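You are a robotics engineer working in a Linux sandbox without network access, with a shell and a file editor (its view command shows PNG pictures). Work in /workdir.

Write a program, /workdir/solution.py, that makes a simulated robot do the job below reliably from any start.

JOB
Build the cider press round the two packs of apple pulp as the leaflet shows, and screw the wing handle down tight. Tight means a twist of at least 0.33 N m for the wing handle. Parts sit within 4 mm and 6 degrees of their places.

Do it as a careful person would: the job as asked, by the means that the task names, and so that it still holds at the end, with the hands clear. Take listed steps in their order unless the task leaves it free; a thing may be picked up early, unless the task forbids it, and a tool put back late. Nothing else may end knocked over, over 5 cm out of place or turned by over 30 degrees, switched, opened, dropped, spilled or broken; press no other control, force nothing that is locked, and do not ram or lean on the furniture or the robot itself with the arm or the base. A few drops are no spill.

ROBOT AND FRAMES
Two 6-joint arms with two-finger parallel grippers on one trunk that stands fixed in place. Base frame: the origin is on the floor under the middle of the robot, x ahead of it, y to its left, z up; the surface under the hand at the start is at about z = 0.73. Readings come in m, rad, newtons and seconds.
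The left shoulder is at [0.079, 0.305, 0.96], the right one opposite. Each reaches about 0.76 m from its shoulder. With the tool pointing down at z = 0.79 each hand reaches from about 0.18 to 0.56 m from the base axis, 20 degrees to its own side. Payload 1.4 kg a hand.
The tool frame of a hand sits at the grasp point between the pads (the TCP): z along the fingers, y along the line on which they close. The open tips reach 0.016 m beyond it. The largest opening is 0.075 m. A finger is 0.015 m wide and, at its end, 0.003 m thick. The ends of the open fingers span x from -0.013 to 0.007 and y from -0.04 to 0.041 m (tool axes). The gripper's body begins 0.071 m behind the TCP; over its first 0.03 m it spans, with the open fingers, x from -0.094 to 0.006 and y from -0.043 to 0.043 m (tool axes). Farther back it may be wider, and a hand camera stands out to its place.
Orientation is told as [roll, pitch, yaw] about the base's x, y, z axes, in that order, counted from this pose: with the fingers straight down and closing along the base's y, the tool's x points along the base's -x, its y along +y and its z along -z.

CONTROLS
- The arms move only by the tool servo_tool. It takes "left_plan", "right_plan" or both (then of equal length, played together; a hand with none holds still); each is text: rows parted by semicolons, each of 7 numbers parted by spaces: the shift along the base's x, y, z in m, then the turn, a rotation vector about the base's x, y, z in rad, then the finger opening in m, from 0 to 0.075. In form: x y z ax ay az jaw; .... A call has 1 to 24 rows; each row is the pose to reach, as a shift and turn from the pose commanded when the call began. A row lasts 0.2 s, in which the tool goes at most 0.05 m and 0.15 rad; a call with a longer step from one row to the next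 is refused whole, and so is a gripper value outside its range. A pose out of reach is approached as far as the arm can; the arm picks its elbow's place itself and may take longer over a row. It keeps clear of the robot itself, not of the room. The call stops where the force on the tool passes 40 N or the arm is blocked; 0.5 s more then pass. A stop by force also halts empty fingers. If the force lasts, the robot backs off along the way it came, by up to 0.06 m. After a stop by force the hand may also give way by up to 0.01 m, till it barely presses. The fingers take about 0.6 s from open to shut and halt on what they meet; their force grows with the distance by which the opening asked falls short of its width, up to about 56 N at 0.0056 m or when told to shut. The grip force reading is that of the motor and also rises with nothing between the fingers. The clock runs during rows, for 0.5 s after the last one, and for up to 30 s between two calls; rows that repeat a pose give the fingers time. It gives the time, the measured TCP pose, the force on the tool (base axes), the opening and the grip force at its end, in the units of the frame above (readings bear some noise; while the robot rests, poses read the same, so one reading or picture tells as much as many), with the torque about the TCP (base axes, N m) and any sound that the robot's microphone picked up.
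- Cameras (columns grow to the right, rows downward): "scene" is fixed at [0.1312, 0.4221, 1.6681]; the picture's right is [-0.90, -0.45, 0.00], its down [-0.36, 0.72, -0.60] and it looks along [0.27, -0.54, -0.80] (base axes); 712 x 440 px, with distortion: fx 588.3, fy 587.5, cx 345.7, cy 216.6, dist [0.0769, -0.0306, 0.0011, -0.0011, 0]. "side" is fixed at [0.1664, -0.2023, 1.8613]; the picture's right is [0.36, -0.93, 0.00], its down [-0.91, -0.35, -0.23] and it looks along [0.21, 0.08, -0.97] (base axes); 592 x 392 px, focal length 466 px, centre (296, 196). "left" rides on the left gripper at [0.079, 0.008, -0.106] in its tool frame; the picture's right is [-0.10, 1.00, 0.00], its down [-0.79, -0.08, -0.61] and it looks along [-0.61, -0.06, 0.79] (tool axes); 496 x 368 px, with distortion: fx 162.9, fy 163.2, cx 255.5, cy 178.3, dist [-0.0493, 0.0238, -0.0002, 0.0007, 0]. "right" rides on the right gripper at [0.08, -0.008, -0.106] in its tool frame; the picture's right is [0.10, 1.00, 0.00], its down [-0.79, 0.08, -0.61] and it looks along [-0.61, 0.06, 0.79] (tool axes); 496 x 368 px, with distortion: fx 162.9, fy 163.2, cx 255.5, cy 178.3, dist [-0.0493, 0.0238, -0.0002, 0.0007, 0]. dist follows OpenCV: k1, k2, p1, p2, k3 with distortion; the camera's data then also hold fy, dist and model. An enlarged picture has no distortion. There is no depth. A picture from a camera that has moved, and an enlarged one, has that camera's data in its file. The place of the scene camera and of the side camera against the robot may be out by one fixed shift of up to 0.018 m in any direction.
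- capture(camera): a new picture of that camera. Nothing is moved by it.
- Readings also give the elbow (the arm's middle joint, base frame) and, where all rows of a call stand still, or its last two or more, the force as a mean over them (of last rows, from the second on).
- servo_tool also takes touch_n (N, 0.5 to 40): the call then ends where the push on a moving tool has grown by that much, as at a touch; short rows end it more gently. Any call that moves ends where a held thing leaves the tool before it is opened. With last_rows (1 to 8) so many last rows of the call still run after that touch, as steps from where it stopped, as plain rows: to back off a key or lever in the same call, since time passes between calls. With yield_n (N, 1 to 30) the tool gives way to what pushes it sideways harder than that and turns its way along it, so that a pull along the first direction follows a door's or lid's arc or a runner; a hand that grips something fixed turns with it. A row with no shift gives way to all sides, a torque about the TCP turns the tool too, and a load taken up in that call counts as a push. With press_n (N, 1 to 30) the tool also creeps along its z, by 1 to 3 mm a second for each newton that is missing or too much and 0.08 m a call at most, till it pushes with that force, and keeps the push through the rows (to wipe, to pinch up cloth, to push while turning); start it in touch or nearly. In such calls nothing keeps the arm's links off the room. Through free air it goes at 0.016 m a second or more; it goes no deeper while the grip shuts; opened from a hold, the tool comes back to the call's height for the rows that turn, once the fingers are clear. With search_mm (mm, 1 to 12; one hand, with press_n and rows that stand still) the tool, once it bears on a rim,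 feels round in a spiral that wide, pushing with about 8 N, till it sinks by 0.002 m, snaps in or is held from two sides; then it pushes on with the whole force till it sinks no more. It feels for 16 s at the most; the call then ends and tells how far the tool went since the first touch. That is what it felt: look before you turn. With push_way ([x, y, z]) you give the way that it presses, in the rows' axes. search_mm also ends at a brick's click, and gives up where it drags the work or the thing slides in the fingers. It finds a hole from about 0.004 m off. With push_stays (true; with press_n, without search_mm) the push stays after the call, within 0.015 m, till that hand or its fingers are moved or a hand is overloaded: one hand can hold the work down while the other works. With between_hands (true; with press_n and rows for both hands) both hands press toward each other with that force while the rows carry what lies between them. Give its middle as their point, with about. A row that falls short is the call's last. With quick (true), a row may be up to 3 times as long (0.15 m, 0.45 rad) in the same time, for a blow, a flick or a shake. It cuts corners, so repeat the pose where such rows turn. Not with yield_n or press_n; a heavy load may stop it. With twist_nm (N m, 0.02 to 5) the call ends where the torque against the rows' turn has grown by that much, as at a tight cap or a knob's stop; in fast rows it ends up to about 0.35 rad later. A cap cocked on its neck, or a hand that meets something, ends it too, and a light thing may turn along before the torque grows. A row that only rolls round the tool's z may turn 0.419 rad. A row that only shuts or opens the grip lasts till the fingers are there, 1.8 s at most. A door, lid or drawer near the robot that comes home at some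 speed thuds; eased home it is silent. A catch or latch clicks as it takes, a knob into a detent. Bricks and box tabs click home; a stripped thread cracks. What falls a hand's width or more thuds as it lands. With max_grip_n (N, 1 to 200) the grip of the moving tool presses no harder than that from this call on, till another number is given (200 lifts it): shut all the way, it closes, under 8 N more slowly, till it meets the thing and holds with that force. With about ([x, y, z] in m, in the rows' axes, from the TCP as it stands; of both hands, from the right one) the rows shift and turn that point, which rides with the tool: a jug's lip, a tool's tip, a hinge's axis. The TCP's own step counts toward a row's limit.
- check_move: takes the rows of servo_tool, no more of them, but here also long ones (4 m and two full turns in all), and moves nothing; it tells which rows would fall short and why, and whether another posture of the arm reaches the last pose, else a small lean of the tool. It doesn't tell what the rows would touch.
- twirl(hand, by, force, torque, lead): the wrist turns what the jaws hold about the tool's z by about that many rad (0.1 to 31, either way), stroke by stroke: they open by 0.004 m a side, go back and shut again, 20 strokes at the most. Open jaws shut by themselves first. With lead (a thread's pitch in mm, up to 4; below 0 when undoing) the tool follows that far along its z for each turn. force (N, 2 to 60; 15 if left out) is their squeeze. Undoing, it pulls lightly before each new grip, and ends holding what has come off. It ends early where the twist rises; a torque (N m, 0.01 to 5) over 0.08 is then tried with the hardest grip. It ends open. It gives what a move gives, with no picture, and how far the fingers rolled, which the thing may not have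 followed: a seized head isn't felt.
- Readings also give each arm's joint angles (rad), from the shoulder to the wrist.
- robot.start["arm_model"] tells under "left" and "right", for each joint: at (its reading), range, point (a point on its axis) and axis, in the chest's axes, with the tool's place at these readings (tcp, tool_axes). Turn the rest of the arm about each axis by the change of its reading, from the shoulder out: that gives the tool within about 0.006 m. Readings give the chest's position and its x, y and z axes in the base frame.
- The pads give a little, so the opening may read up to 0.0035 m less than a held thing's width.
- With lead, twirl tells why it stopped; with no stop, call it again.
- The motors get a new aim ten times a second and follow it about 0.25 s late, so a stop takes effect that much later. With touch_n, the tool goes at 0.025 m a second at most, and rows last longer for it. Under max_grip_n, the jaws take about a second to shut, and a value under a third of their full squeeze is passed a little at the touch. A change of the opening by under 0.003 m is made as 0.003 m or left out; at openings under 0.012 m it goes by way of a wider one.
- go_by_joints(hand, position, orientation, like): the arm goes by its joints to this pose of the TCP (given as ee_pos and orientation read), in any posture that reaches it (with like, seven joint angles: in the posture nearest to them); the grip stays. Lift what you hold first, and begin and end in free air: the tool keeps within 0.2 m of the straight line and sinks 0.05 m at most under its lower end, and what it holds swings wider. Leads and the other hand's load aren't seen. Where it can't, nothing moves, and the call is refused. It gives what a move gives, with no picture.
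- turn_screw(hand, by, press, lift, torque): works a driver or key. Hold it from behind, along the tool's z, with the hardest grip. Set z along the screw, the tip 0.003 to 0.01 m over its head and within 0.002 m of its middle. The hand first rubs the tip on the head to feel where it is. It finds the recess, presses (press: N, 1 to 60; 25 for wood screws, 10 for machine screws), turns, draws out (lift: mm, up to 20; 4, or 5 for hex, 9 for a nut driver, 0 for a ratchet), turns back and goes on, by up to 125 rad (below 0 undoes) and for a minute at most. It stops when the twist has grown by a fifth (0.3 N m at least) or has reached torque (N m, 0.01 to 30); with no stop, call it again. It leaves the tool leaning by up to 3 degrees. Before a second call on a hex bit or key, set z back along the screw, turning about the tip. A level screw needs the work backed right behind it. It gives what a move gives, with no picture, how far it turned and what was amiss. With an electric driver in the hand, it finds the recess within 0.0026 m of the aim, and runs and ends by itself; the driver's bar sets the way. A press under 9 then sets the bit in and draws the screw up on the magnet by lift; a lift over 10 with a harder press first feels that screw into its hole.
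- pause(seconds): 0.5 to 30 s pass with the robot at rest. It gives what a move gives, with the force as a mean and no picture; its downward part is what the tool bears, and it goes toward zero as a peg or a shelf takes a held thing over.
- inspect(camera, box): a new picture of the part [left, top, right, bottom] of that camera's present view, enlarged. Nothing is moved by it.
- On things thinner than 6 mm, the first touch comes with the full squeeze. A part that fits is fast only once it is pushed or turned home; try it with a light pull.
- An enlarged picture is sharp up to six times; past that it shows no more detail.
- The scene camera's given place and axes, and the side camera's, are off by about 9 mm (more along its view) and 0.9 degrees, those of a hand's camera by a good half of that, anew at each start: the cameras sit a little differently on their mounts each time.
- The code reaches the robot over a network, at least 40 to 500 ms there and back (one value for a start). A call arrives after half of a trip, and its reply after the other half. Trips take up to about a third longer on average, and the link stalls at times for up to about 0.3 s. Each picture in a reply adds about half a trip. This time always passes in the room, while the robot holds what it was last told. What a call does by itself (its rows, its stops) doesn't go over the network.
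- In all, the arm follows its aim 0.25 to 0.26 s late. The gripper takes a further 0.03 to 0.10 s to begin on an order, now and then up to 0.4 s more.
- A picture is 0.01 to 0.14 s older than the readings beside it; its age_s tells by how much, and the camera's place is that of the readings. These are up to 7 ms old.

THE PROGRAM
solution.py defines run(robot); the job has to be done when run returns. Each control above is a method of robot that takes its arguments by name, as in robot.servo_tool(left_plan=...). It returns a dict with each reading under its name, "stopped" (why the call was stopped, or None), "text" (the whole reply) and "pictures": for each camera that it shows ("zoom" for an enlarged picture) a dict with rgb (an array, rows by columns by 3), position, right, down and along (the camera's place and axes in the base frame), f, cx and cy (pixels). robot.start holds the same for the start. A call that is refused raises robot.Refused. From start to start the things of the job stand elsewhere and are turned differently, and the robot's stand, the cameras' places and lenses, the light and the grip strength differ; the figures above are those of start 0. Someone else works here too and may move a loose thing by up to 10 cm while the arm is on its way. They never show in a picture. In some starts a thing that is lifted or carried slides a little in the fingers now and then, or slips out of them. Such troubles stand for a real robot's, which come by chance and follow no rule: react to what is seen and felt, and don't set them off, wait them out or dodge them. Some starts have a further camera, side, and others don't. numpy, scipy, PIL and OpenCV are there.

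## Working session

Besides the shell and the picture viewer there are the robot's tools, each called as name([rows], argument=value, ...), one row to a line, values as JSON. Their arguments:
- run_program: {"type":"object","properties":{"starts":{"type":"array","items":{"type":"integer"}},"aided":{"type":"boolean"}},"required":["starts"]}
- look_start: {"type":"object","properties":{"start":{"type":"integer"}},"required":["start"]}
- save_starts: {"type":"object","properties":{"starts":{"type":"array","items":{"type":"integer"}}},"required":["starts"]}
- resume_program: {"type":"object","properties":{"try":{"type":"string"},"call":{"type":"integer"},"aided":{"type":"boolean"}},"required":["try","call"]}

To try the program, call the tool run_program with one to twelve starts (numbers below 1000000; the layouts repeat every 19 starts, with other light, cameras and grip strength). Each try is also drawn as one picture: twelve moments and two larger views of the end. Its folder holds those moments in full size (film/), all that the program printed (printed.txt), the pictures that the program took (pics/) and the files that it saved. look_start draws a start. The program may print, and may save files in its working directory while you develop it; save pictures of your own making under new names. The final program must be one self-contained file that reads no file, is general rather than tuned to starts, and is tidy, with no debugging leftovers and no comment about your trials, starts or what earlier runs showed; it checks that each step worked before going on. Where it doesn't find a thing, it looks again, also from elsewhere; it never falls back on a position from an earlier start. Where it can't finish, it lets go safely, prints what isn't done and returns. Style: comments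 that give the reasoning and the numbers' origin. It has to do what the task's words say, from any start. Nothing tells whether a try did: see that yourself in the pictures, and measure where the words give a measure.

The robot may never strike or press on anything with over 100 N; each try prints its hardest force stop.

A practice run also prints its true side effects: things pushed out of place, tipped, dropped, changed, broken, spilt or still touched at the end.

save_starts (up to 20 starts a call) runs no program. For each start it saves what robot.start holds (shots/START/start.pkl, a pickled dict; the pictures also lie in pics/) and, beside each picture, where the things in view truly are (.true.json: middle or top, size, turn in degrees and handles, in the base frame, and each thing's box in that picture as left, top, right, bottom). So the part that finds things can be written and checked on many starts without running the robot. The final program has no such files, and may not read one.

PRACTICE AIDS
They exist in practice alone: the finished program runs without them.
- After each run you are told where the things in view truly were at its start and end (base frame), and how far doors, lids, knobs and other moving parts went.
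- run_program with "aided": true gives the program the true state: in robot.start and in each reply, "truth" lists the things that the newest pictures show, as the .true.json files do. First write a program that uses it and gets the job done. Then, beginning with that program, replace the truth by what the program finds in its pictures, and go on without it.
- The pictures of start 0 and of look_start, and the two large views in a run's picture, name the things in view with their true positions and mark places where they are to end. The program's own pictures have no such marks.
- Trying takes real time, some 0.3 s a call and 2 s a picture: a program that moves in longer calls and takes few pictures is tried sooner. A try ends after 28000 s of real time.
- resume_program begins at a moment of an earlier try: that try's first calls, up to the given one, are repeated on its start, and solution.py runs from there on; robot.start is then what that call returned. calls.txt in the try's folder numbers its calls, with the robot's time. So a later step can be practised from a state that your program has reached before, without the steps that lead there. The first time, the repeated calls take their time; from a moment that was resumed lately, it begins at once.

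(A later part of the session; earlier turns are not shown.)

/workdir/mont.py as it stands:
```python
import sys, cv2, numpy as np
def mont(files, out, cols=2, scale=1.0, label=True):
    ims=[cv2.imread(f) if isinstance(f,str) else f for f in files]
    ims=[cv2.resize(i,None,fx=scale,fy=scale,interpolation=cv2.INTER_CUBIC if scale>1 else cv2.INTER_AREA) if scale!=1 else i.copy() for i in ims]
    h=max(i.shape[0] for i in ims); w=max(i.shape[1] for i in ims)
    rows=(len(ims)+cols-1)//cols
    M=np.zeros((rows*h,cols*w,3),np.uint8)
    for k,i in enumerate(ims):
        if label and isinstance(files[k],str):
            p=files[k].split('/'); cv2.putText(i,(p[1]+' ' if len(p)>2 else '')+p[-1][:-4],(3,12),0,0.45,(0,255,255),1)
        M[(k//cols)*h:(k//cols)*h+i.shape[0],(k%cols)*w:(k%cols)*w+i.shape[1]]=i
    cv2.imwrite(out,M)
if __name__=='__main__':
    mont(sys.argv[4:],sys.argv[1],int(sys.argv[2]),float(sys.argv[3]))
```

View /tmp/m.png

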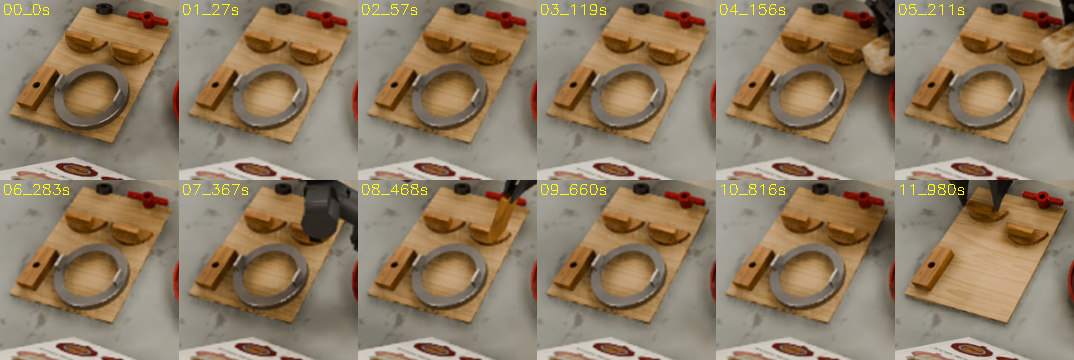

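```bash
cd /workdir; python3 mont.py /tmp/m.png 3 0.6 runs/025_start9/ov/{0096,0097,0098,0105,0106,0107}.jpg
```

```text
(no output)
```

View /tmp/m.png

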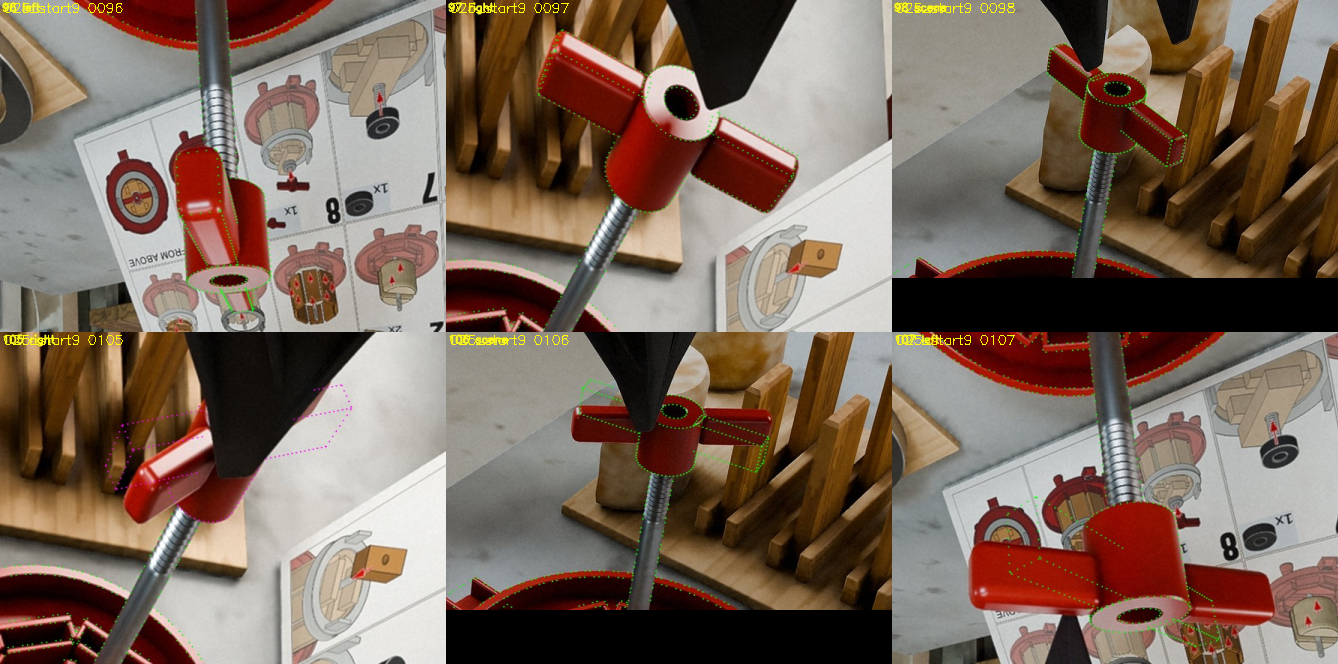

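```bash
cd /workdir; wc -l src/*.py exp/*.py; cat mk.sh
```

```text
   120 src/a_geom.py
    80 src/b_kin.py
   207 src/c_shape.py
    88 src/d_view.py
   223 src/e_parts.py
   111 src/f_belief.py
   197 src/g_arm.py
   132 src/h_sight.py
   174 src/i_cell.py
   149 src/j_route.py
   322 src/k_find.py
   288 src/l_plan.py
   163 src/m_work.py
    51 exp/base.py
    30 exp/ckpt.py
    71 exp/dev.py
    31 exp/e1.py
    46 exp/e2.py
    22 exp/e3.py
    24 exp/e4.py
    47 exp/e5.py
    26 exp/e6.py
    22 exp/e7.py
    11 exp/e8.py
    24 exp/e9.py
    13 exp/t1.py
    10 exp/w1.py
    50 exp/w2.py
    41 exp/wbase.py
  2773 total
#!/bin/bash
# mk.sh exp/eX.py : development build ; mk.sh final : the real thing
cd /workdir
if [ "$1" = final ]; then cat src/*.py > solution.py; else cat src/*.py exp/dev.py exp/wbase.py "$@" > solution.py; fi
python3 -m py_compile solution.py
```

```bash
cd /workdir; cat src/m_work.py; cat exp/w1.py; cat exp/wbase.py
```

```text
# ------------------------------------------------------------------ handling
WEIGHTS = {"pack": 2.7, "stave": 0.4, "hoop": 2.0, "plate": 0.5, "block": 0.6, "collar": 0.5, "wing": 1.0}    # N


class Lost(Trouble):
    """A part is not where it was thought to be."""

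    def __init__(self, thing):
        super().__init__(f"the {thing.name} is not where it was")
        self.thing = thing


class Worker:
    """Takes, carries and seats parts."""

    def __init__(self, cell, scout):
        self.cell, self.scout, self.width = cell, scout, 0.0

    def see(self, thing, base, point, enough, most=3):
        """Measure a thing against `base`; if it doesn't show where it should, allow for more and look again."""
        for slack in (0, 1):
            thing.loosen(slack * spread6(6, 8), shifted(thing.T, thing.middle - thing.T[:3, 3]))
            fits = self.cell.measure(thing, base, point, enough, most + slack)
            if sum(fit.good for fit in fits) > sum(not fit.good for fit in fits) - 1 + slack and fits:
                return
        raise Lost(thing)

    def make_room(self, calls):
        """Have the other arm out of the way of the calls, with its camera on the last of them."""
        cell, arm = self.cell, calls[0].arm
        other, postures = cell.other(arm), [call.postures() for call in calls]
        q = np.vstack([*postures, np.linspace(postures[0][1], postures[-1][1], 6)])
        shun = [(shape, T) for shape, poses in arm.bodies(q, np.full(len(q), 0.075)) for T in poses]
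        pts = apply(calls[-1].T, calls[-1].station.thing.shape.corners)
        frames = other.stand @ links(other.hand, other.q[None])
        if (other.room(other.q[None], 0.075, shun, 0.03)[0] < 0.03 or shadow(cell, frames, pts)[0] > 0.2
                or sight(cell.cameras[other.hand], frames, pts)[0].min() == 0):
            park(cell, other, pts, shun)

    def set_fingers(self, arm, opening):
        """Change the opening, first drawing the hand away if the fingers would sweep over something."""
        sweep = np.linspace(arm.opening, opening, 4)
        for back, up in ((0, 0), (0, 0.03), (0.03, 0.03), (0, 0.06), (0.05, 0.06), (0.08, 0.1)):
            T = shifted(arm.T, [-back, 0, up])
            q, reserve = arm.solve(T)
            if reserve > 0.02 and arm.room(np.tile(q, (4, 1)), sweep, self.cell.obstacles(arm), 0.006).min() >= 0.006:
                if up:
                    travel(self.cell, arm, T)
                break
        arm.fingers(opening)

    def holds(self, arm):
        # The pads give by up to 3.5 mm, and packs are lumpy.
        return max(self.width - 0.008, 0.3 * self.width) < arm.opening < self.width + 0.005

    def take(self, call):
        cell, arm, thing, grip = self.cell, call.arm, call.station.thing, call.grip
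        thing.relabel(call.turn)
        if abs(arm.opening - call.opening) > 0.002:
            self.set_fingers(arm, call.opening)
        travel(cell, arm, shifted(thing.T @ grip, call.off))
        for share, within in ((0.45, 0.002), (0, 0.0012)):
            thing.loosen(spread6([1.5, 1.5, 0.3], [0.3, 0.3, 1.5]), pose(None, thing.middle))
            self.see(thing, arm, grip[:3, 3], within)
            arm.settle(shifted(thing.T @ grip, share * call.off), within)
        self.width = call.width
        arm.fingers(0)
        if not self.holds(arm):
            arm.fingers(call.opening)
            arm.line(shifted(arm.T, call.off))
            raise Lost(thing)
        # Closing, the pads have centred the part and turned it flat against them.
        thing.attach(arm)
        thing.loosen(spread6([1, 4, 1], [4, 2, 4]), arm.T)
        A, rough = adjoint(inv(grip)), 1 + 1000 * thing.kind.rough
        firm = 1 / spread6([4, 0.4 * rough, 4], [0.6 * rough, 6, 0.6 * rough]) ** 2
        cell.belief.fuse(thing, arm, inv(grip), A.T @ np.diag(firm) @ A)
        arm.held, arm.load = thing, (WEIGHTS[thing.name], apply(thing.local, thing.shape.middle))
        arm.line(shifted(arm.T, call.station.lift), 0.008)

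    def in_hand(self, call, base, enough):
        """Measure the held part against `base`; returns the call as it suits the way the part now sits."""
        arm, thing = call.arm, call.arm.held
        if not self.holds(arm):
            raise Lost(thing)
        # It may have slid between the pads, or turned about the line on which they close.
        thing.loosen(spread6([1.5, 0.1, 1.5], [0.3, 2, 0.3]), arm.T)
        self.see(thing, base, thing.shape.middle * [1, 1, 0], enough)
        shift, turn = gap(inv(thing.local), call.grip)
        if norm(shift) > 0.003 or norm(turn) > 3 * DEG:
            call = call.station.as_held(arm)
        if call is None:
            raise Trouble(f"the {thing.name} has shifted in the fingers")
        return call

    def carry(self, call):
        """Bring the held part over its place."""
        call = self.in_hand(call, call.arm, 0.002)
        travel(self.cell, call.arm, call.tool(call.station.lift))
        return self.in_hand(call, call.station.base, 0.001)

    def lower(self, call, height):
        """Lower the held part to `height` over its place, shaking it a little if it catches; returns if it got there."""
        arm, thing = call.arm, call.arm.held
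        for radius in (0, 0, 0.0015, 0.003):
            if call.height() < height + 0.002:
                return True
            # The joints' friction holds the hand back by some millimetres, so it is asked to go deeper each time.
            aim = arm.aim_for(call.tool(height * UP)) if call.height() > height + 0.008 else shifted(arm.aim, -0.003 * UP)
            circle = [shifted(aim, radius * rz(a)[:, 0]) for a in np.arange(9) * math.pi / 4] if radius else []
            arm.move([*circle, aim], 0.004)
        return call.height() < height + 0.002

    def put(self, call):
        """Set the held part down in its place, and let go."""
        arm, thing, entry = call.arm, call.arm.held, call.station.seat.entry if call.station.seat else 0.0
        foot = thing.shape.middle * [1, 1, 0]
        for _ in range(4):
            arm.settle(call.tool((entry + 0.006) * UP), 0.0012, apply(thing.local, foot))
            call = self.in_hand(call, call.station.base, 0.0005)
            arm.settle(call.tool((entry + 0.004) * UP), 0.0007, apply(thing.local, foot))
            if self.lower(call, max(entry - 0.007, call.drop - 0.001)) and self.lower(call, call.drop - 0.001):
                return self.let_go(call)
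            arm.line(call.tool((entry + 0.008) * UP), 0.008)
        raise Trouble(f"the {thing.name} won't go home")

    def let_go(self, call):
        arm, thing = call.arm, call.arm.held
        # Relieved of the weight, the arm would spring up.
        before = arm.aim_for(arm.T)
        arm.load = 0.0, np.zeros(3)
        aim = arm.aim_for(arm.T) @ inv(before) @ arm.aim
        arm.move([aim], 0.008)
        thing.attach(None)
        thing.local = shifted(thing.T, -call.height() * UP)
        arm.held = None
        arm.fingers(call.opening)
        arm.retrim()
        arm.line(shifted(arm.T, call.off), 0.01)
        thing.loosen(spread6(1.5, 1.5))

    def seated(self, thing, seat):
        """Whether a part is within three quarters of the 4 mm and 6 degrees that the job allows."""
        self.see(thing, self.cell.pan, thing.shape.middle, 0.0007)
        place = self.cell.pan.T @ seat.local
        turn = tilt_of(thing.T) if thing.name == "collar" else min(norm(gap(place @ T, thing.T)[1]) for T in thing.kind.turns)
        return norm(thing.middle - apply(place, thing.shape.middle)) < 0.003 and turn < 4.5 * DEG

    def fill(self, seat):
        """Bring a part to a seat, by as many legs and tries as it takes."""
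        cell = self.cell
        for _ in range(8):
            first, second = plan(cell, [t for t in cell.things if t.name == seat.name and not t.fitted], seat)
            thing = first.station.thing
            self.make_room([first, second])
            self.take(first)
            self.put(self.carry(second))
            if second.station.seat and self.seated(thing, seat):
                thing.fitted = True
                return
        raise Trouble(f"a {seat.name} could not be fitted")
def main(robot,s):
    w,steps=begin(robot)
    while len(steps)>1:
        if steps[0][0].name=='stave' and len(steps[0])==8: steps[0]=stave_order(w.cell,steps[0])
        checkpoint(w,steps)
        try: w.fill(steps[0][0])
        except Exception: checkpoint(w,steps); raise
        steps[0].pop(0)
        if not steps[0]: steps.pop(0)
    checkpoint(w,steps); print('assembled',REC.n)
def desc(c):
    T=c.T@c.grip; return '%s e%d o%d d%d c%.1f'%(np.round(T[:2,3],2),math.asin(min(1,-T[2,2]))/DEG,(c.opening-c.width)*1000,c.drop*1000,c.cost)
def state(call,tag):
    th=call.station.thing; arm=call.arm; R=call.T[:3,:3]; foot=th.shape.middle*[1,1,0]
    log(tag,'off',mm((apply(th.T,foot)-apply(call.T,foot))@R),dg(gap(call.T,th.T)[1]@R),'F',arm.force,'aim-read',mm(gap(arm.reading,arm.aim)[0]),'gap',mm(arm.opening),'t',REC.last['time_s'])
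def wrap_method(cls,name,before=None,after=None):
    f=getattr(cls,name)
    def g(self,*a,**k):
        if before: before(self,*a,**k)
        r=f(self,*a,**k)
        if after: after(r,self,*a,**k)
        return r
    setattr(cls,name,g)
_plan=plan
def plan(cell,things,seat):
    t=time.process_time(); a,b=_plan(cell,things,seat)
    log('PLAN',seat.name,int(yaw_of(seat.local)/DEG),'%s w%d z%d: %s > %s %s'%(a.arm.hand,a.width*1000,1000*apply(a.grip,[0,0,.006])[2],desc(a),desc(b),'SEAT' if b.station.seat else 'REST'),'%.0fs'%(time.process_time()-t)); return a,b
def _taken(r,w,call):
    arm=call.arm; log('taken gap',mm(arm.opening),'width',mm(call.width),'F',arm.force,'aim-read',mm(gap(arm.reading,arm.aim)[0]),'grip',REC.last[arm.hand+'_grasp_force'])
wrap_method(Worker,'take',after=_taken)
def _inhand(r,w,call,*a):
    d,t=gap(np.eye(4),call.arm.held.local@call.grip); log('in hand',mm(d),dg(t),'' if r is call else 'REVISED '+desc(r)); state(r,'  ')
wrap_method(Worker,'in_hand',after=_inhand)
wrap_method(Worker,'lower',before=lambda w,call,h: state(call,'lower from'),after=lambda r,w,call,h: state(call,'lower to %.0f %s'%(h*1000,r)))
def _seated(r,w,th,seat):
    P=w.cell.pan.T@seat.local; P=min([P@T for T in th.kind.turns],key=lambda T:norm(gap(T,th.T)[1])); log('SEATED' if r else 'NOT SEATED',th.name,mm((th.middle-apply(P,th.shape.middle))@P[:3,:3]),dg(gap(P,th.T)[1]@P[:3,:3]),'t',REC.last['time_s'])
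wrap_method(Worker,'seated',after=_seated)
_ex=Scout.examine
def examine(self,*a):
    t=Cell.track; Cell.track=_track
    try: return _ex(self,*a)
    finally: Cell.track=t
Scout.examine=examine
def resume():
    import glob
    run,n=open('/workdir/resume.txt').read().split(); REC.n=int(n)
    return load(glob.glob('/workdir/runs/%s*/ck%s.pkl'%(run,n))[0])
def begin(robot):
    if robot.start['time_s']>0: return resume()
    c=Cell(robot); sc=Scout(c); sc.set_out(); return Worker(c,sc),leaflet_steps()
def checkpoint(w,steps): save('ck%d.pkl'%REC.n,(w,steps),w.cell); log('CHECKPOINT')
```

```bash
cd /workdir; cat src/a_geom.py src/b_kin.py src/g_arm.py
```

```text
import contextlib
import copy
import heapq
import itertools
import math

import cv2
import numpy as np
from scipy.linalg import block_diag
from scipy.spatial.transform import Rotation

UP = np.array([0.0, 0.0, 1.0])
TOOL_DOWN = np.diag([-1.0, 1.0, -1.0])    # tool axes at roll = pitch = yaw = 0
DEG = math.pi / 180


def rot(v):
    """Rotation matrix of a rotation vector."""
    return cv2.Rodrigues(np.asarray(v, float).reshape(3, 1))[0]


def rotvec(R):
    return Rotation.from_matrix(R).as_rotvec()


def rx(a):
    return rot([a, 0, 0])


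def ry(a):
    return rot([0, a, 0])


def rz(a):
    return rot([0, 0, a])


def pose(R=None, p=(0, 0, 0)):
    T = np.eye(4)
    if R is not None:
        T[:3, :3] = R
    T[:3, 3] = p
    return T


def inv(T):
    out = T.copy()
    out[..., :3, :3] = np.swapaxes(T[..., :3, :3], -1, -2)
    out[..., :3, 3] = -np.einsum("...ji,...j->...i", T[..., :3, :3], T[..., :3, 3])
    return out


def apply(T, pts):
    """Points moved by one pose, or by each of a stack of poses."""
    shift = T[:3, 3] if T.ndim == 2 else T[:, None, :3, 3]
    return np.asarray(pts, float) @ np.swapaxes(T[..., :3, :3], -1, -2) + shift


def nudged(T, twist):
    """T shifted and turned by a small twist along and about its own axes."""
    return T @ pose(rot(twist[3:]), twist[:3])


def twist_of(T):
    return np.r_[T[:3, 3], rotvec(T[:3, :3])]


def adjoint(T):
    """Carries a twist from the frame T into the outer frame."""
    A = np.zeros((6, 6))
    A[:3, :3] = A[3:, 3:] = T[:3, :3]
    A[:3, 3:] = np.cross(T[:3, 3], T[:3, :3].T).T
    return A


def turned(T, v, about):
    """T turned by the rotation vector v (outer axes) about the point `about`."""
    R = rot(v)
    return pose(R @ T[:3, :3], R @ (T[:3, 3] - about) + about)


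def blend(A, B, s):
    v = rotvec(B[:3, :3] @ A[:3, :3].T)
    return pose(rot(v * s) @ A[:3, :3], A[:3, 3] + s * (B[:3, 3] - A[:3, 3]))


def gap(A, B):
    """Shift and turn (outer axes) that lead from pose A to pose B."""
    return B[:3, 3] - A[:3, 3], rotvec(B[:3, :3] @ A[:3, :3].T)


def unit(v):
    v = np.asarray(v, float)
    return v / (np.linalg.norm(v) + 1e-12)


def norm(v):
    return float(np.linalg.norm(v))


def wrap(a, period=2 * math.pi):
    return (a + period / 2) % period - period / 2


def yaw_of(T):
    return math.atan2(T[1, 0] - T[0, 1], T[0, 0] + T[1, 1])


def tilt_of(T):
    return math.acos(min(1.0, max(-1.0, T[2, 2])))


def shifted(T, shifts):
    """Copies of the pose or poses T, moved by `shifts` (outer axes)."""
    shifts = np.asarray(shifts, float)
    out = np.broadcast_to(T, np.broadcast_shapes(T.shape[:-2], shifts.shape[:-1]) + (4, 4)).copy()
    out[..., :3, 3] += shifts
    return out




# ---------------------------------------------------------------- kinematics
# Link lengths from robot.start["arm_model"], turned back to the posture with an
# upright upper arm and the tool straight down. Joint angles are counted from
# that posture and have the same sense on both arms: swivel, shoulder, elbow,
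# wrist pitch, wrist yaw, roll.
SWIVEL_X, SWIVEL_Y, SHOULDER_OUT, SHOULDER_Z = 0.06, 0.3, 0.02, 0.96
UPPER, FORE, FORE_UP = 0.264, 0.245, 0.06
WRIST, TOOL_LEN, TOOL_OFF = 0.074, 0.1663, 0.044
FORE_LEN, FORE_ANGLE = math.hypot(FORE, FORE_UP), math.atan2(FORE_UP, FORE)
Q_LOW = np.array([-2.58, -1.535, -1.32, -3.106, -1.535, -2.059])
Q_HIGH = np.array([2.58, 2.059, 1.483, -0.035, 1.535, 2.059])
JOINT_AXES = [2, 1, 1, 1, 0, 2]
LINKS = [(SHOULDER_OUT, 0, 0), (0, 0, UPPER), (FORE, 0, FORE_UP), (0, 0, -WRIST), (0, 0, 0), (-TOOL_OFF, 0, -TOOL_LEN)]
SIDE = {"left": 1, "right": -1}


def joints_of(hand, reading):
    s, h = SIDE[hand], math.pi / 2
    a = reading
    return np.array([-s * a[0], a[1], a[3] - h, a[4] - h, s * (a[5] - h), s * a[6]])


def links(hand, q):
    """Frames [..., 7, 4, 4] of the six joints, each after its turn, and of the tool."""
    q = np.asarray(q, float)
    T = pose(None, [SWIVEL_X, SIDE[hand] * SWIVEL_Y, SHOULDER_Z])
    frames = []
    for n, (k, link) in enumerate(zip(JOINT_AXES, LINKS)):
        i, j = (k + 1) % 3, (k + 2) % 3
        turn = np.tile(np.eye(4), q.shape[:-1] + (1, 1))
        turn[..., i, i] = turn[..., j, j] = np.cos(q[..., n])
        turn[..., j, i], turn[..., i, j] = np.sin(q[..., n]), -np.sin(q[..., n])
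        frames.append(T @ turn)
        T = frames[-1] @ pose(None, link)
    return np.stack(frames + [T @ pose(TOOL_DOWN)], -3)


def fk(hand, q):
    return links(hand, q)[..., 6, :, :]


def joint_twists(hand, q):
    """The twist (base frame, about its origin) of the tool for a unit turn of each joint, as columns."""
    frames = links(hand, q)
    axes = frames[np.arange(6), :3, JOINT_AXES]
    return np.c_[np.cross(frames[:6, :3, 3], axes), axes].T


def ik(hand, T, bias=np.zeros(6)):
    """Joint angles (elbow up) for tool poses T[..., 4, 4], and the reserve of each.

    The reserve is the smallest distance to a joint's limit or to the stretched
    elbow, in rad; it is negative for a pose out of reach. The limits hold for
    the motors' readings, which are short of the true angles by `bias`.
    """
    x, z, p = T[..., :3, 0], T[..., :3, 2], T[..., :3, 3]
    w = p - TOOL_OFF * x - TOOL_LEN * z
    dx, dy = w[..., 0] - SWIVEL_X, w[..., 1] - SIDE[hand] * SWIVEL_Y
    swivel = np.arctan2(dy, dx)
    c, s = np.cos(swivel), np.sin(swivel)
    zu, zv = c * z[..., 0] + s * z[..., 1], c * z[..., 1] - s * z[..., 0]
    pitch = np.arctan2(-zu, -z[..., 2])
    yaw = np.arcsin(np.clip(zv, -1, 1))
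    u = np.hypot(dx, dy) - SHOULDER_OUT + WRIST * np.sin(pitch)
    h = w[..., 2] - SHOULDER_Z + WRIST * np.cos(pitch)
    span = np.hypot(u, h)
    bend = np.arccos(np.clip((span ** 2 - UPPER ** 2 - FORE_LEN ** 2) / (2 * UPPER * FORE_LEN), -1, 1))
    shoulder = np.arctan2(u, h) - np.arctan2(FORE_LEN * np.sin(bend), UPPER + FORE_LEN * np.cos(bend))
    elbow = bend - (math.pi / 2 - FORE_ANGLE)
    xu, xv = c * x[..., 0] + s * x[..., 1], c * x[..., 1] - s * x[..., 0]
    ahead = np.cos(pitch) * xu - np.sin(pitch) * x[..., 2]
    above = np.sin(pitch) * xu + np.cos(pitch) * x[..., 2]
    roll = np.arctan2(-(np.cos(yaw) * xv + np.sin(yaw) * above), -ahead)
    q = np.stack([swivel, shoulder, elbow, pitch - shoulder - elbow, yaw, roll], -1)
    reserve = np.minimum(q - bias - Q_LOW, Q_HIGH - q + bias).min(-1)
    reserve = np.minimum(reserve, bend - bias[2] - 0.25 - 10 * np.maximum(span - UPPER - FORE_LEN, 0))
    # With the wrist near the swivel's axis the joints wander.
    return q, np.minimum(reserve, 4 * (np.hypot(dx, dy) - 0.09))
# ---------------------------------------------------------------------- arms
class Trouble(Exception):
    """A step did not go as planned."""


def room(bodies, obstacles, cap=0.012):
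    """For each pose of the moving bodies, the least gap to the obstacles, up to `cap`."""
    boxes = np.array([apply(T, shape.corners) for shape, T in obstacles])
    lows, highs = boxes.min(1), boxes.max(1)
    gaps = np.full(len(bodies[0][1]), cap)
    for shape, poses in bodies:
        extra = MARGINS.get(shape, 0.0)
        box = apply(poses, shape.corners)
        near = ((box.min(1)[:, None] < highs + cap + extra) & (box.max(1)[:, None] > lows - cap - extra)).all(2)
        for k in np.nonzero(near.any(0))[0]:
            rows = np.nonzero(near[:, k] & (gaps > 0))[0]
            if len(rows):
                gaps[rows] = np.minimum(gaps[rows], clearance(shape, poses[rows], *obstacles[k], cap + extra) - extra)
    return gaps


class Arm:
    """One arm: where its tool truly is, and moves to true poses.

    The true joint angles are the read ones plus fixed offsets (the task gives 2
    to 6 degrees at the tool) plus a sag in proportion to the weight's lever about
    each joint; the swivel, which no weight bears on, lags by its backlash instead.
    The whole arm also stands a little shifted and tilted. What is left
    is play, a twist of the tool that fades as it moves. The read angles in turn
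    trail the aim as springs do, and by their friction.
    """

    PLAY = spread6(0.9, 0.17)
    GIVE = 1 / np.array([80, 80, 80, 11, 10, 10])    # rad per N m, from how far the joints trail under a known weight
    HAND_WEIGHT, HAND_CENTRE, BACKLASH = 9.0, np.array([-0.028, 0, -0.1]), 0.002

    def __init__(self, robot, belief, hand):
        self.robot, self.belief, self.hand = robot, belief, hand
        # Offsets, sags, play and stand; means and spreads are from fitting this model to pictures of the pan.
        self.errors = np.r_[np.zeros(6), self.BACKLASH, 0.03, 0.01, 0.05, 0.11, 0.1, np.zeros(12)]
        offsets, sags = [0.012, 0.015, 0.015, 0.065, 0.04, 0.04], [0.0006, 0.015, 0.025, 0.04, 0.04, 0.07]
        self.trim, self.swivel = np.zeros(6), 0.0
        self.slot = belief.enrol(self, np.r_[offsets, sags, self.PLAY, spread6(4, [0.3, 0.7, 0.05])])
        self.foot = pose(None, [SWIVEL_X, SIDE[hand] * SWIVEL_Y, SHOULDER_Z])
        self.reading = self.held = None
        self.load = 0.0, np.zeros(3)    # the weight that the tool bears, and its centre
        self.read(robot.start)
        self.aim, self.jaw = self.reading, 0.075
        # At the start the TCP is only millimetres off its reading, so the shift all but cancels the offsets there.
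        mix = np.eye(24)
        mix[18:21, :6] = -(adjoint(pose(None, -self.T[:3, 3])) @ joint_twists(hand, self.q))[:3]
        belief.cov[self.slot, self.slot] = mix @ belief.cov[self.slot, self.slot] @ mix.T

    def read(self, reply, aims=()):
        self.angles = joints_of(self.hand, reply[self.hand + "_joint angles"])
        turn = Rotation.from_euler("xyz", reply[self.hand + "_orientation"]).as_matrix()
        # The pose and the joint angles are read with separate noise, so their mean is better than either.
        reading = blend(pose(turn @ TOOL_DOWN, reply[self.hand + "_ee_pos"]), fk(self.hand, self.angles), 0.4)
        self.opening = reply[self.hand + "_finger_gap"]
        self.force, self.torque = (np.array(reply[self.hand + key]) for key in ("_wrist_force", "_wrist_torque"))
        if self.reading is not None:
            shift, turn = gap(self.reading, reading)
            keep = math.exp(-norm(shift) / 0.08 - norm(turn) / 0.4 - 0.06 * (norm(shift) > 0.00025))
            play, cov = slice(self.slot.start + 12, self.slot.start + 18), self.belief.cov
            self.errors[12:18] *= keep
            cov[play] *= keep
            cov[:, play] *= keep
            cov[play, play] += np.diag(self.PLAY ** 2) * (1 - keep ** 2)
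        self.reading = reading
        self.swing(ik(self.hand, np.array([*aims, reading]))[0][:, 0])
        self.levers = self.levers_at(self.angles)
        self.residue = inv(fk(self.hand, self.angles)) @ reading
        self.correct(0)

    def swing(self, angles):
        """Follow the swivel's outer side through the motor's angles; it only moves once the backlash is taken up."""
        for angle in [*angles[np.abs(angles - angles[-1]) > 0.015], angles[-1]]:
            self.swivel = np.clip(self.swivel, angle - self.BACKLASH, angle + self.BACKLASH)
        self.slack = (self.swivel - angles[-1]) / self.BACKLASH

    def torques(self, q, force, point, twist=np.zeros(3)):
        """The joint torques with which `point` (tool frame) exerts a force and a twist (base axes)."""
        return joint_twists(self.hand, q).T @ np.r_[force, np.cross(apply(fk(self.hand, q), point), force) + twist]

    def levers_at(self, q):
        weight, centre = self.load
        levers = self.torques(q, -UP, self.HAND_CENTRE) + self.torques(q, -UP * weight / self.HAND_WEIGHT, centre)
        return np.r_[self.slack, levers[1:]]

    def correct(self, errors):
        self.errors = self.errors + errors
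        self.q = self.angles + self.errors[:6] + self.errors[6:12] * self.levers
        self.stand = nudged(self.foot, self.errors[18:]) @ inv(self.foot)
        self.T = nudged(self.tool_at(self.q) @ self.residue, self.errors[12:18])

    def jacobian(self):
        J, twists = np.zeros((6, len(self.belief.cov))), adjoint(self.stand) @ joint_twists(self.hand, self.q)
        J[:, self.slot] = np.c_[twists, twists * self.levers, adjoint(self.T), adjoint(self.stand @ self.foot)]
        return J

    def tool_at(self, q):
        return self.stand @ fk(self.hand, q)

    def solve(self, T):
        """The true joint angles for true tool poses, and their reserve."""
        return ik(self.hand, inv(self.stand) @ T, self.q - self.angles)

    def bodies(self, q=None, opening=None, tool=None):
        """Shapes and poses of the fingers, palm, camera and limbs, now or at other joint angles."""
        frames = self.stand @ links(self.hand, self.q if q is None else q)
        if tool is None:
            tool = self.T if q is None else frames[..., 6, :, :]
        return (hand_bodies(tool, self.opening if opening is None else opening)
                + [(shape, frames[..., joint, :, :]) for joint, shape in LIMBS])

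    def room(self, q, opening, obstacles, cap, load=None):
        """For each posture, the least gap to the obstacles and to the arm's own root; `load` is a shape and its grip."""
        bodies = self.bodies(q, np.broadcast_to(opening, len(q)))
        carried = [(load[0], bodies[2][1] @ load[1])] if load else []
        gaps = room(bodies + carried, obstacles, cap)
        for shape, poses in bodies[:4] + carried:
            for own in ((SHOULDER, self.stand @ links(self.hand, q)[:, 0]), bodies[4]):
                gaps = np.minimum(gaps, clearance(shape, poses, *own, cap))
        return gaps

    def command(self, q):
        """The joint aims that, but for friction, hold the load at the true angles q."""
        read = q - self.errors[:6] - self.errors[6:12] * self.levers_at(q - (self.q - self.angles))
        return read + self.GIVE * self.torques(q, UP * self.load[0], self.load[1])

    def aim_for(self, T, force=np.zeros(3), point=np.zeros(3), twist=np.zeros(3)):
        """The aim that has the tool at the true pose T, pushing with `force` at `point` and twisting."""
        q = self.solve(T)[0]
        return fk(self.hand, self.command(q) + self.trim + self.GIVE * self.torques(q, force, point, twist))

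    def retrim(self):
        """In free air, put down to friction whatever the tool now trails its aim."""
        self.trim = np.clip(ik(self.hand, self.aim)[0] - self.command(self.solve(self.T)[0]), -0.04, 0.04)

    def run(self, aims, **options):
        """Command a row for each of `aims`; returns why it stopped, or None."""
        for k in range(0, len(aims), 24):
            rows = [np.r_[np.concatenate(gap(self.aim, T)), self.jaw] for T in aims[k:k + 24]]
            plan = "; ".join(" ".join(f"{value:.5f}" for value in row) for row in rows)
            reply = self.robot.servo_tool(**{self.hand + "_plan": plan}, **options)
            self.read(reply, [] if reply["stopped"] else aims[k:k + 24])
            stopped = reply["stopped"] or ("out of reach" if f"{self.hand} hand out of reach" in reply["text"] else None)
            self.aim = self.reading if stopped else aims[k:k + 24][-1]
            if stopped:
                return stopped
        return None

    def paced(self, aims, pace):
        """Rows from the present aim through `aims`, of at most `pace` m and 4 rad a metre of it, easing in and out."""
        aims = [self.aim, *aims]
        steps = [max(norm(d) / pace, norm(w) / min(0.14, 4 * pace + 0.02), 1e-6)
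                 for d, w in map(gap, aims, aims[1:])]
        marks = np.r_[0, np.cumsum(steps)]
        n = math.ceil(marks[-1] + (1.0 if marks[-1] > 1 else 0))
        speed = np.ones(n)
        speed[[0, -1]] = 0.5 if n > 2 else 1
        rows = []
        for mark in np.cumsum(speed) / speed.sum() * marks[-1]:
            k = min(np.searchsorted(marks, mark) - 1, len(steps) - 1)
            rows.append(blend(aims[k], aims[k + 1], (mark - marks[k]) / steps[k]))
        return rows

    def move(self, aims, pace):
        # The wrist still creeps for some tenths of a second, which would spoil the next picture.
        stopped = self.run(self.paced(aims, pace) + [aims[-1]] * 2)
        if stopped:
            raise Trouble(f"the {self.hand} arm was stopped: {stopped}")

    def follow(self, path):
        """Go through true joint angles in free air."""
        self.trim = np.zeros(6)
        self.move([fk(self.hand, self.command(q)) for q in path], 0.03 if self.held else 0.042)

    def line(self, T, pace=0.015, **push):
        """Go straight to the true pose T."""
        shift, turn = gap(self.T, T)
        n = 1 + int(norm(shift) / 0.03 + norm(turn) / 0.2)
        self.move([self.aim_for(blend(self.T, T, (k + 1) / n), **push) for k in range(n)], pace)

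    def settle(self, T, within=0.0012, point=np.zeros(3), tries=4):
        """Go straight to T in free air, and on till `point` (tool frame) is `within` of its place."""
        for _ in range(tries):
            self.retrim()
            if norm(apply(self.T, point) - apply(T, point)) < within and norm(gap(self.T, T)[1]) < 8 * within:
                break
            self.line(T)

    def fingers(self, opening, **options):
        self.jaw = min(0.075, max(0.0, opening))
        self.run([self.aim] * 2, **options)
```

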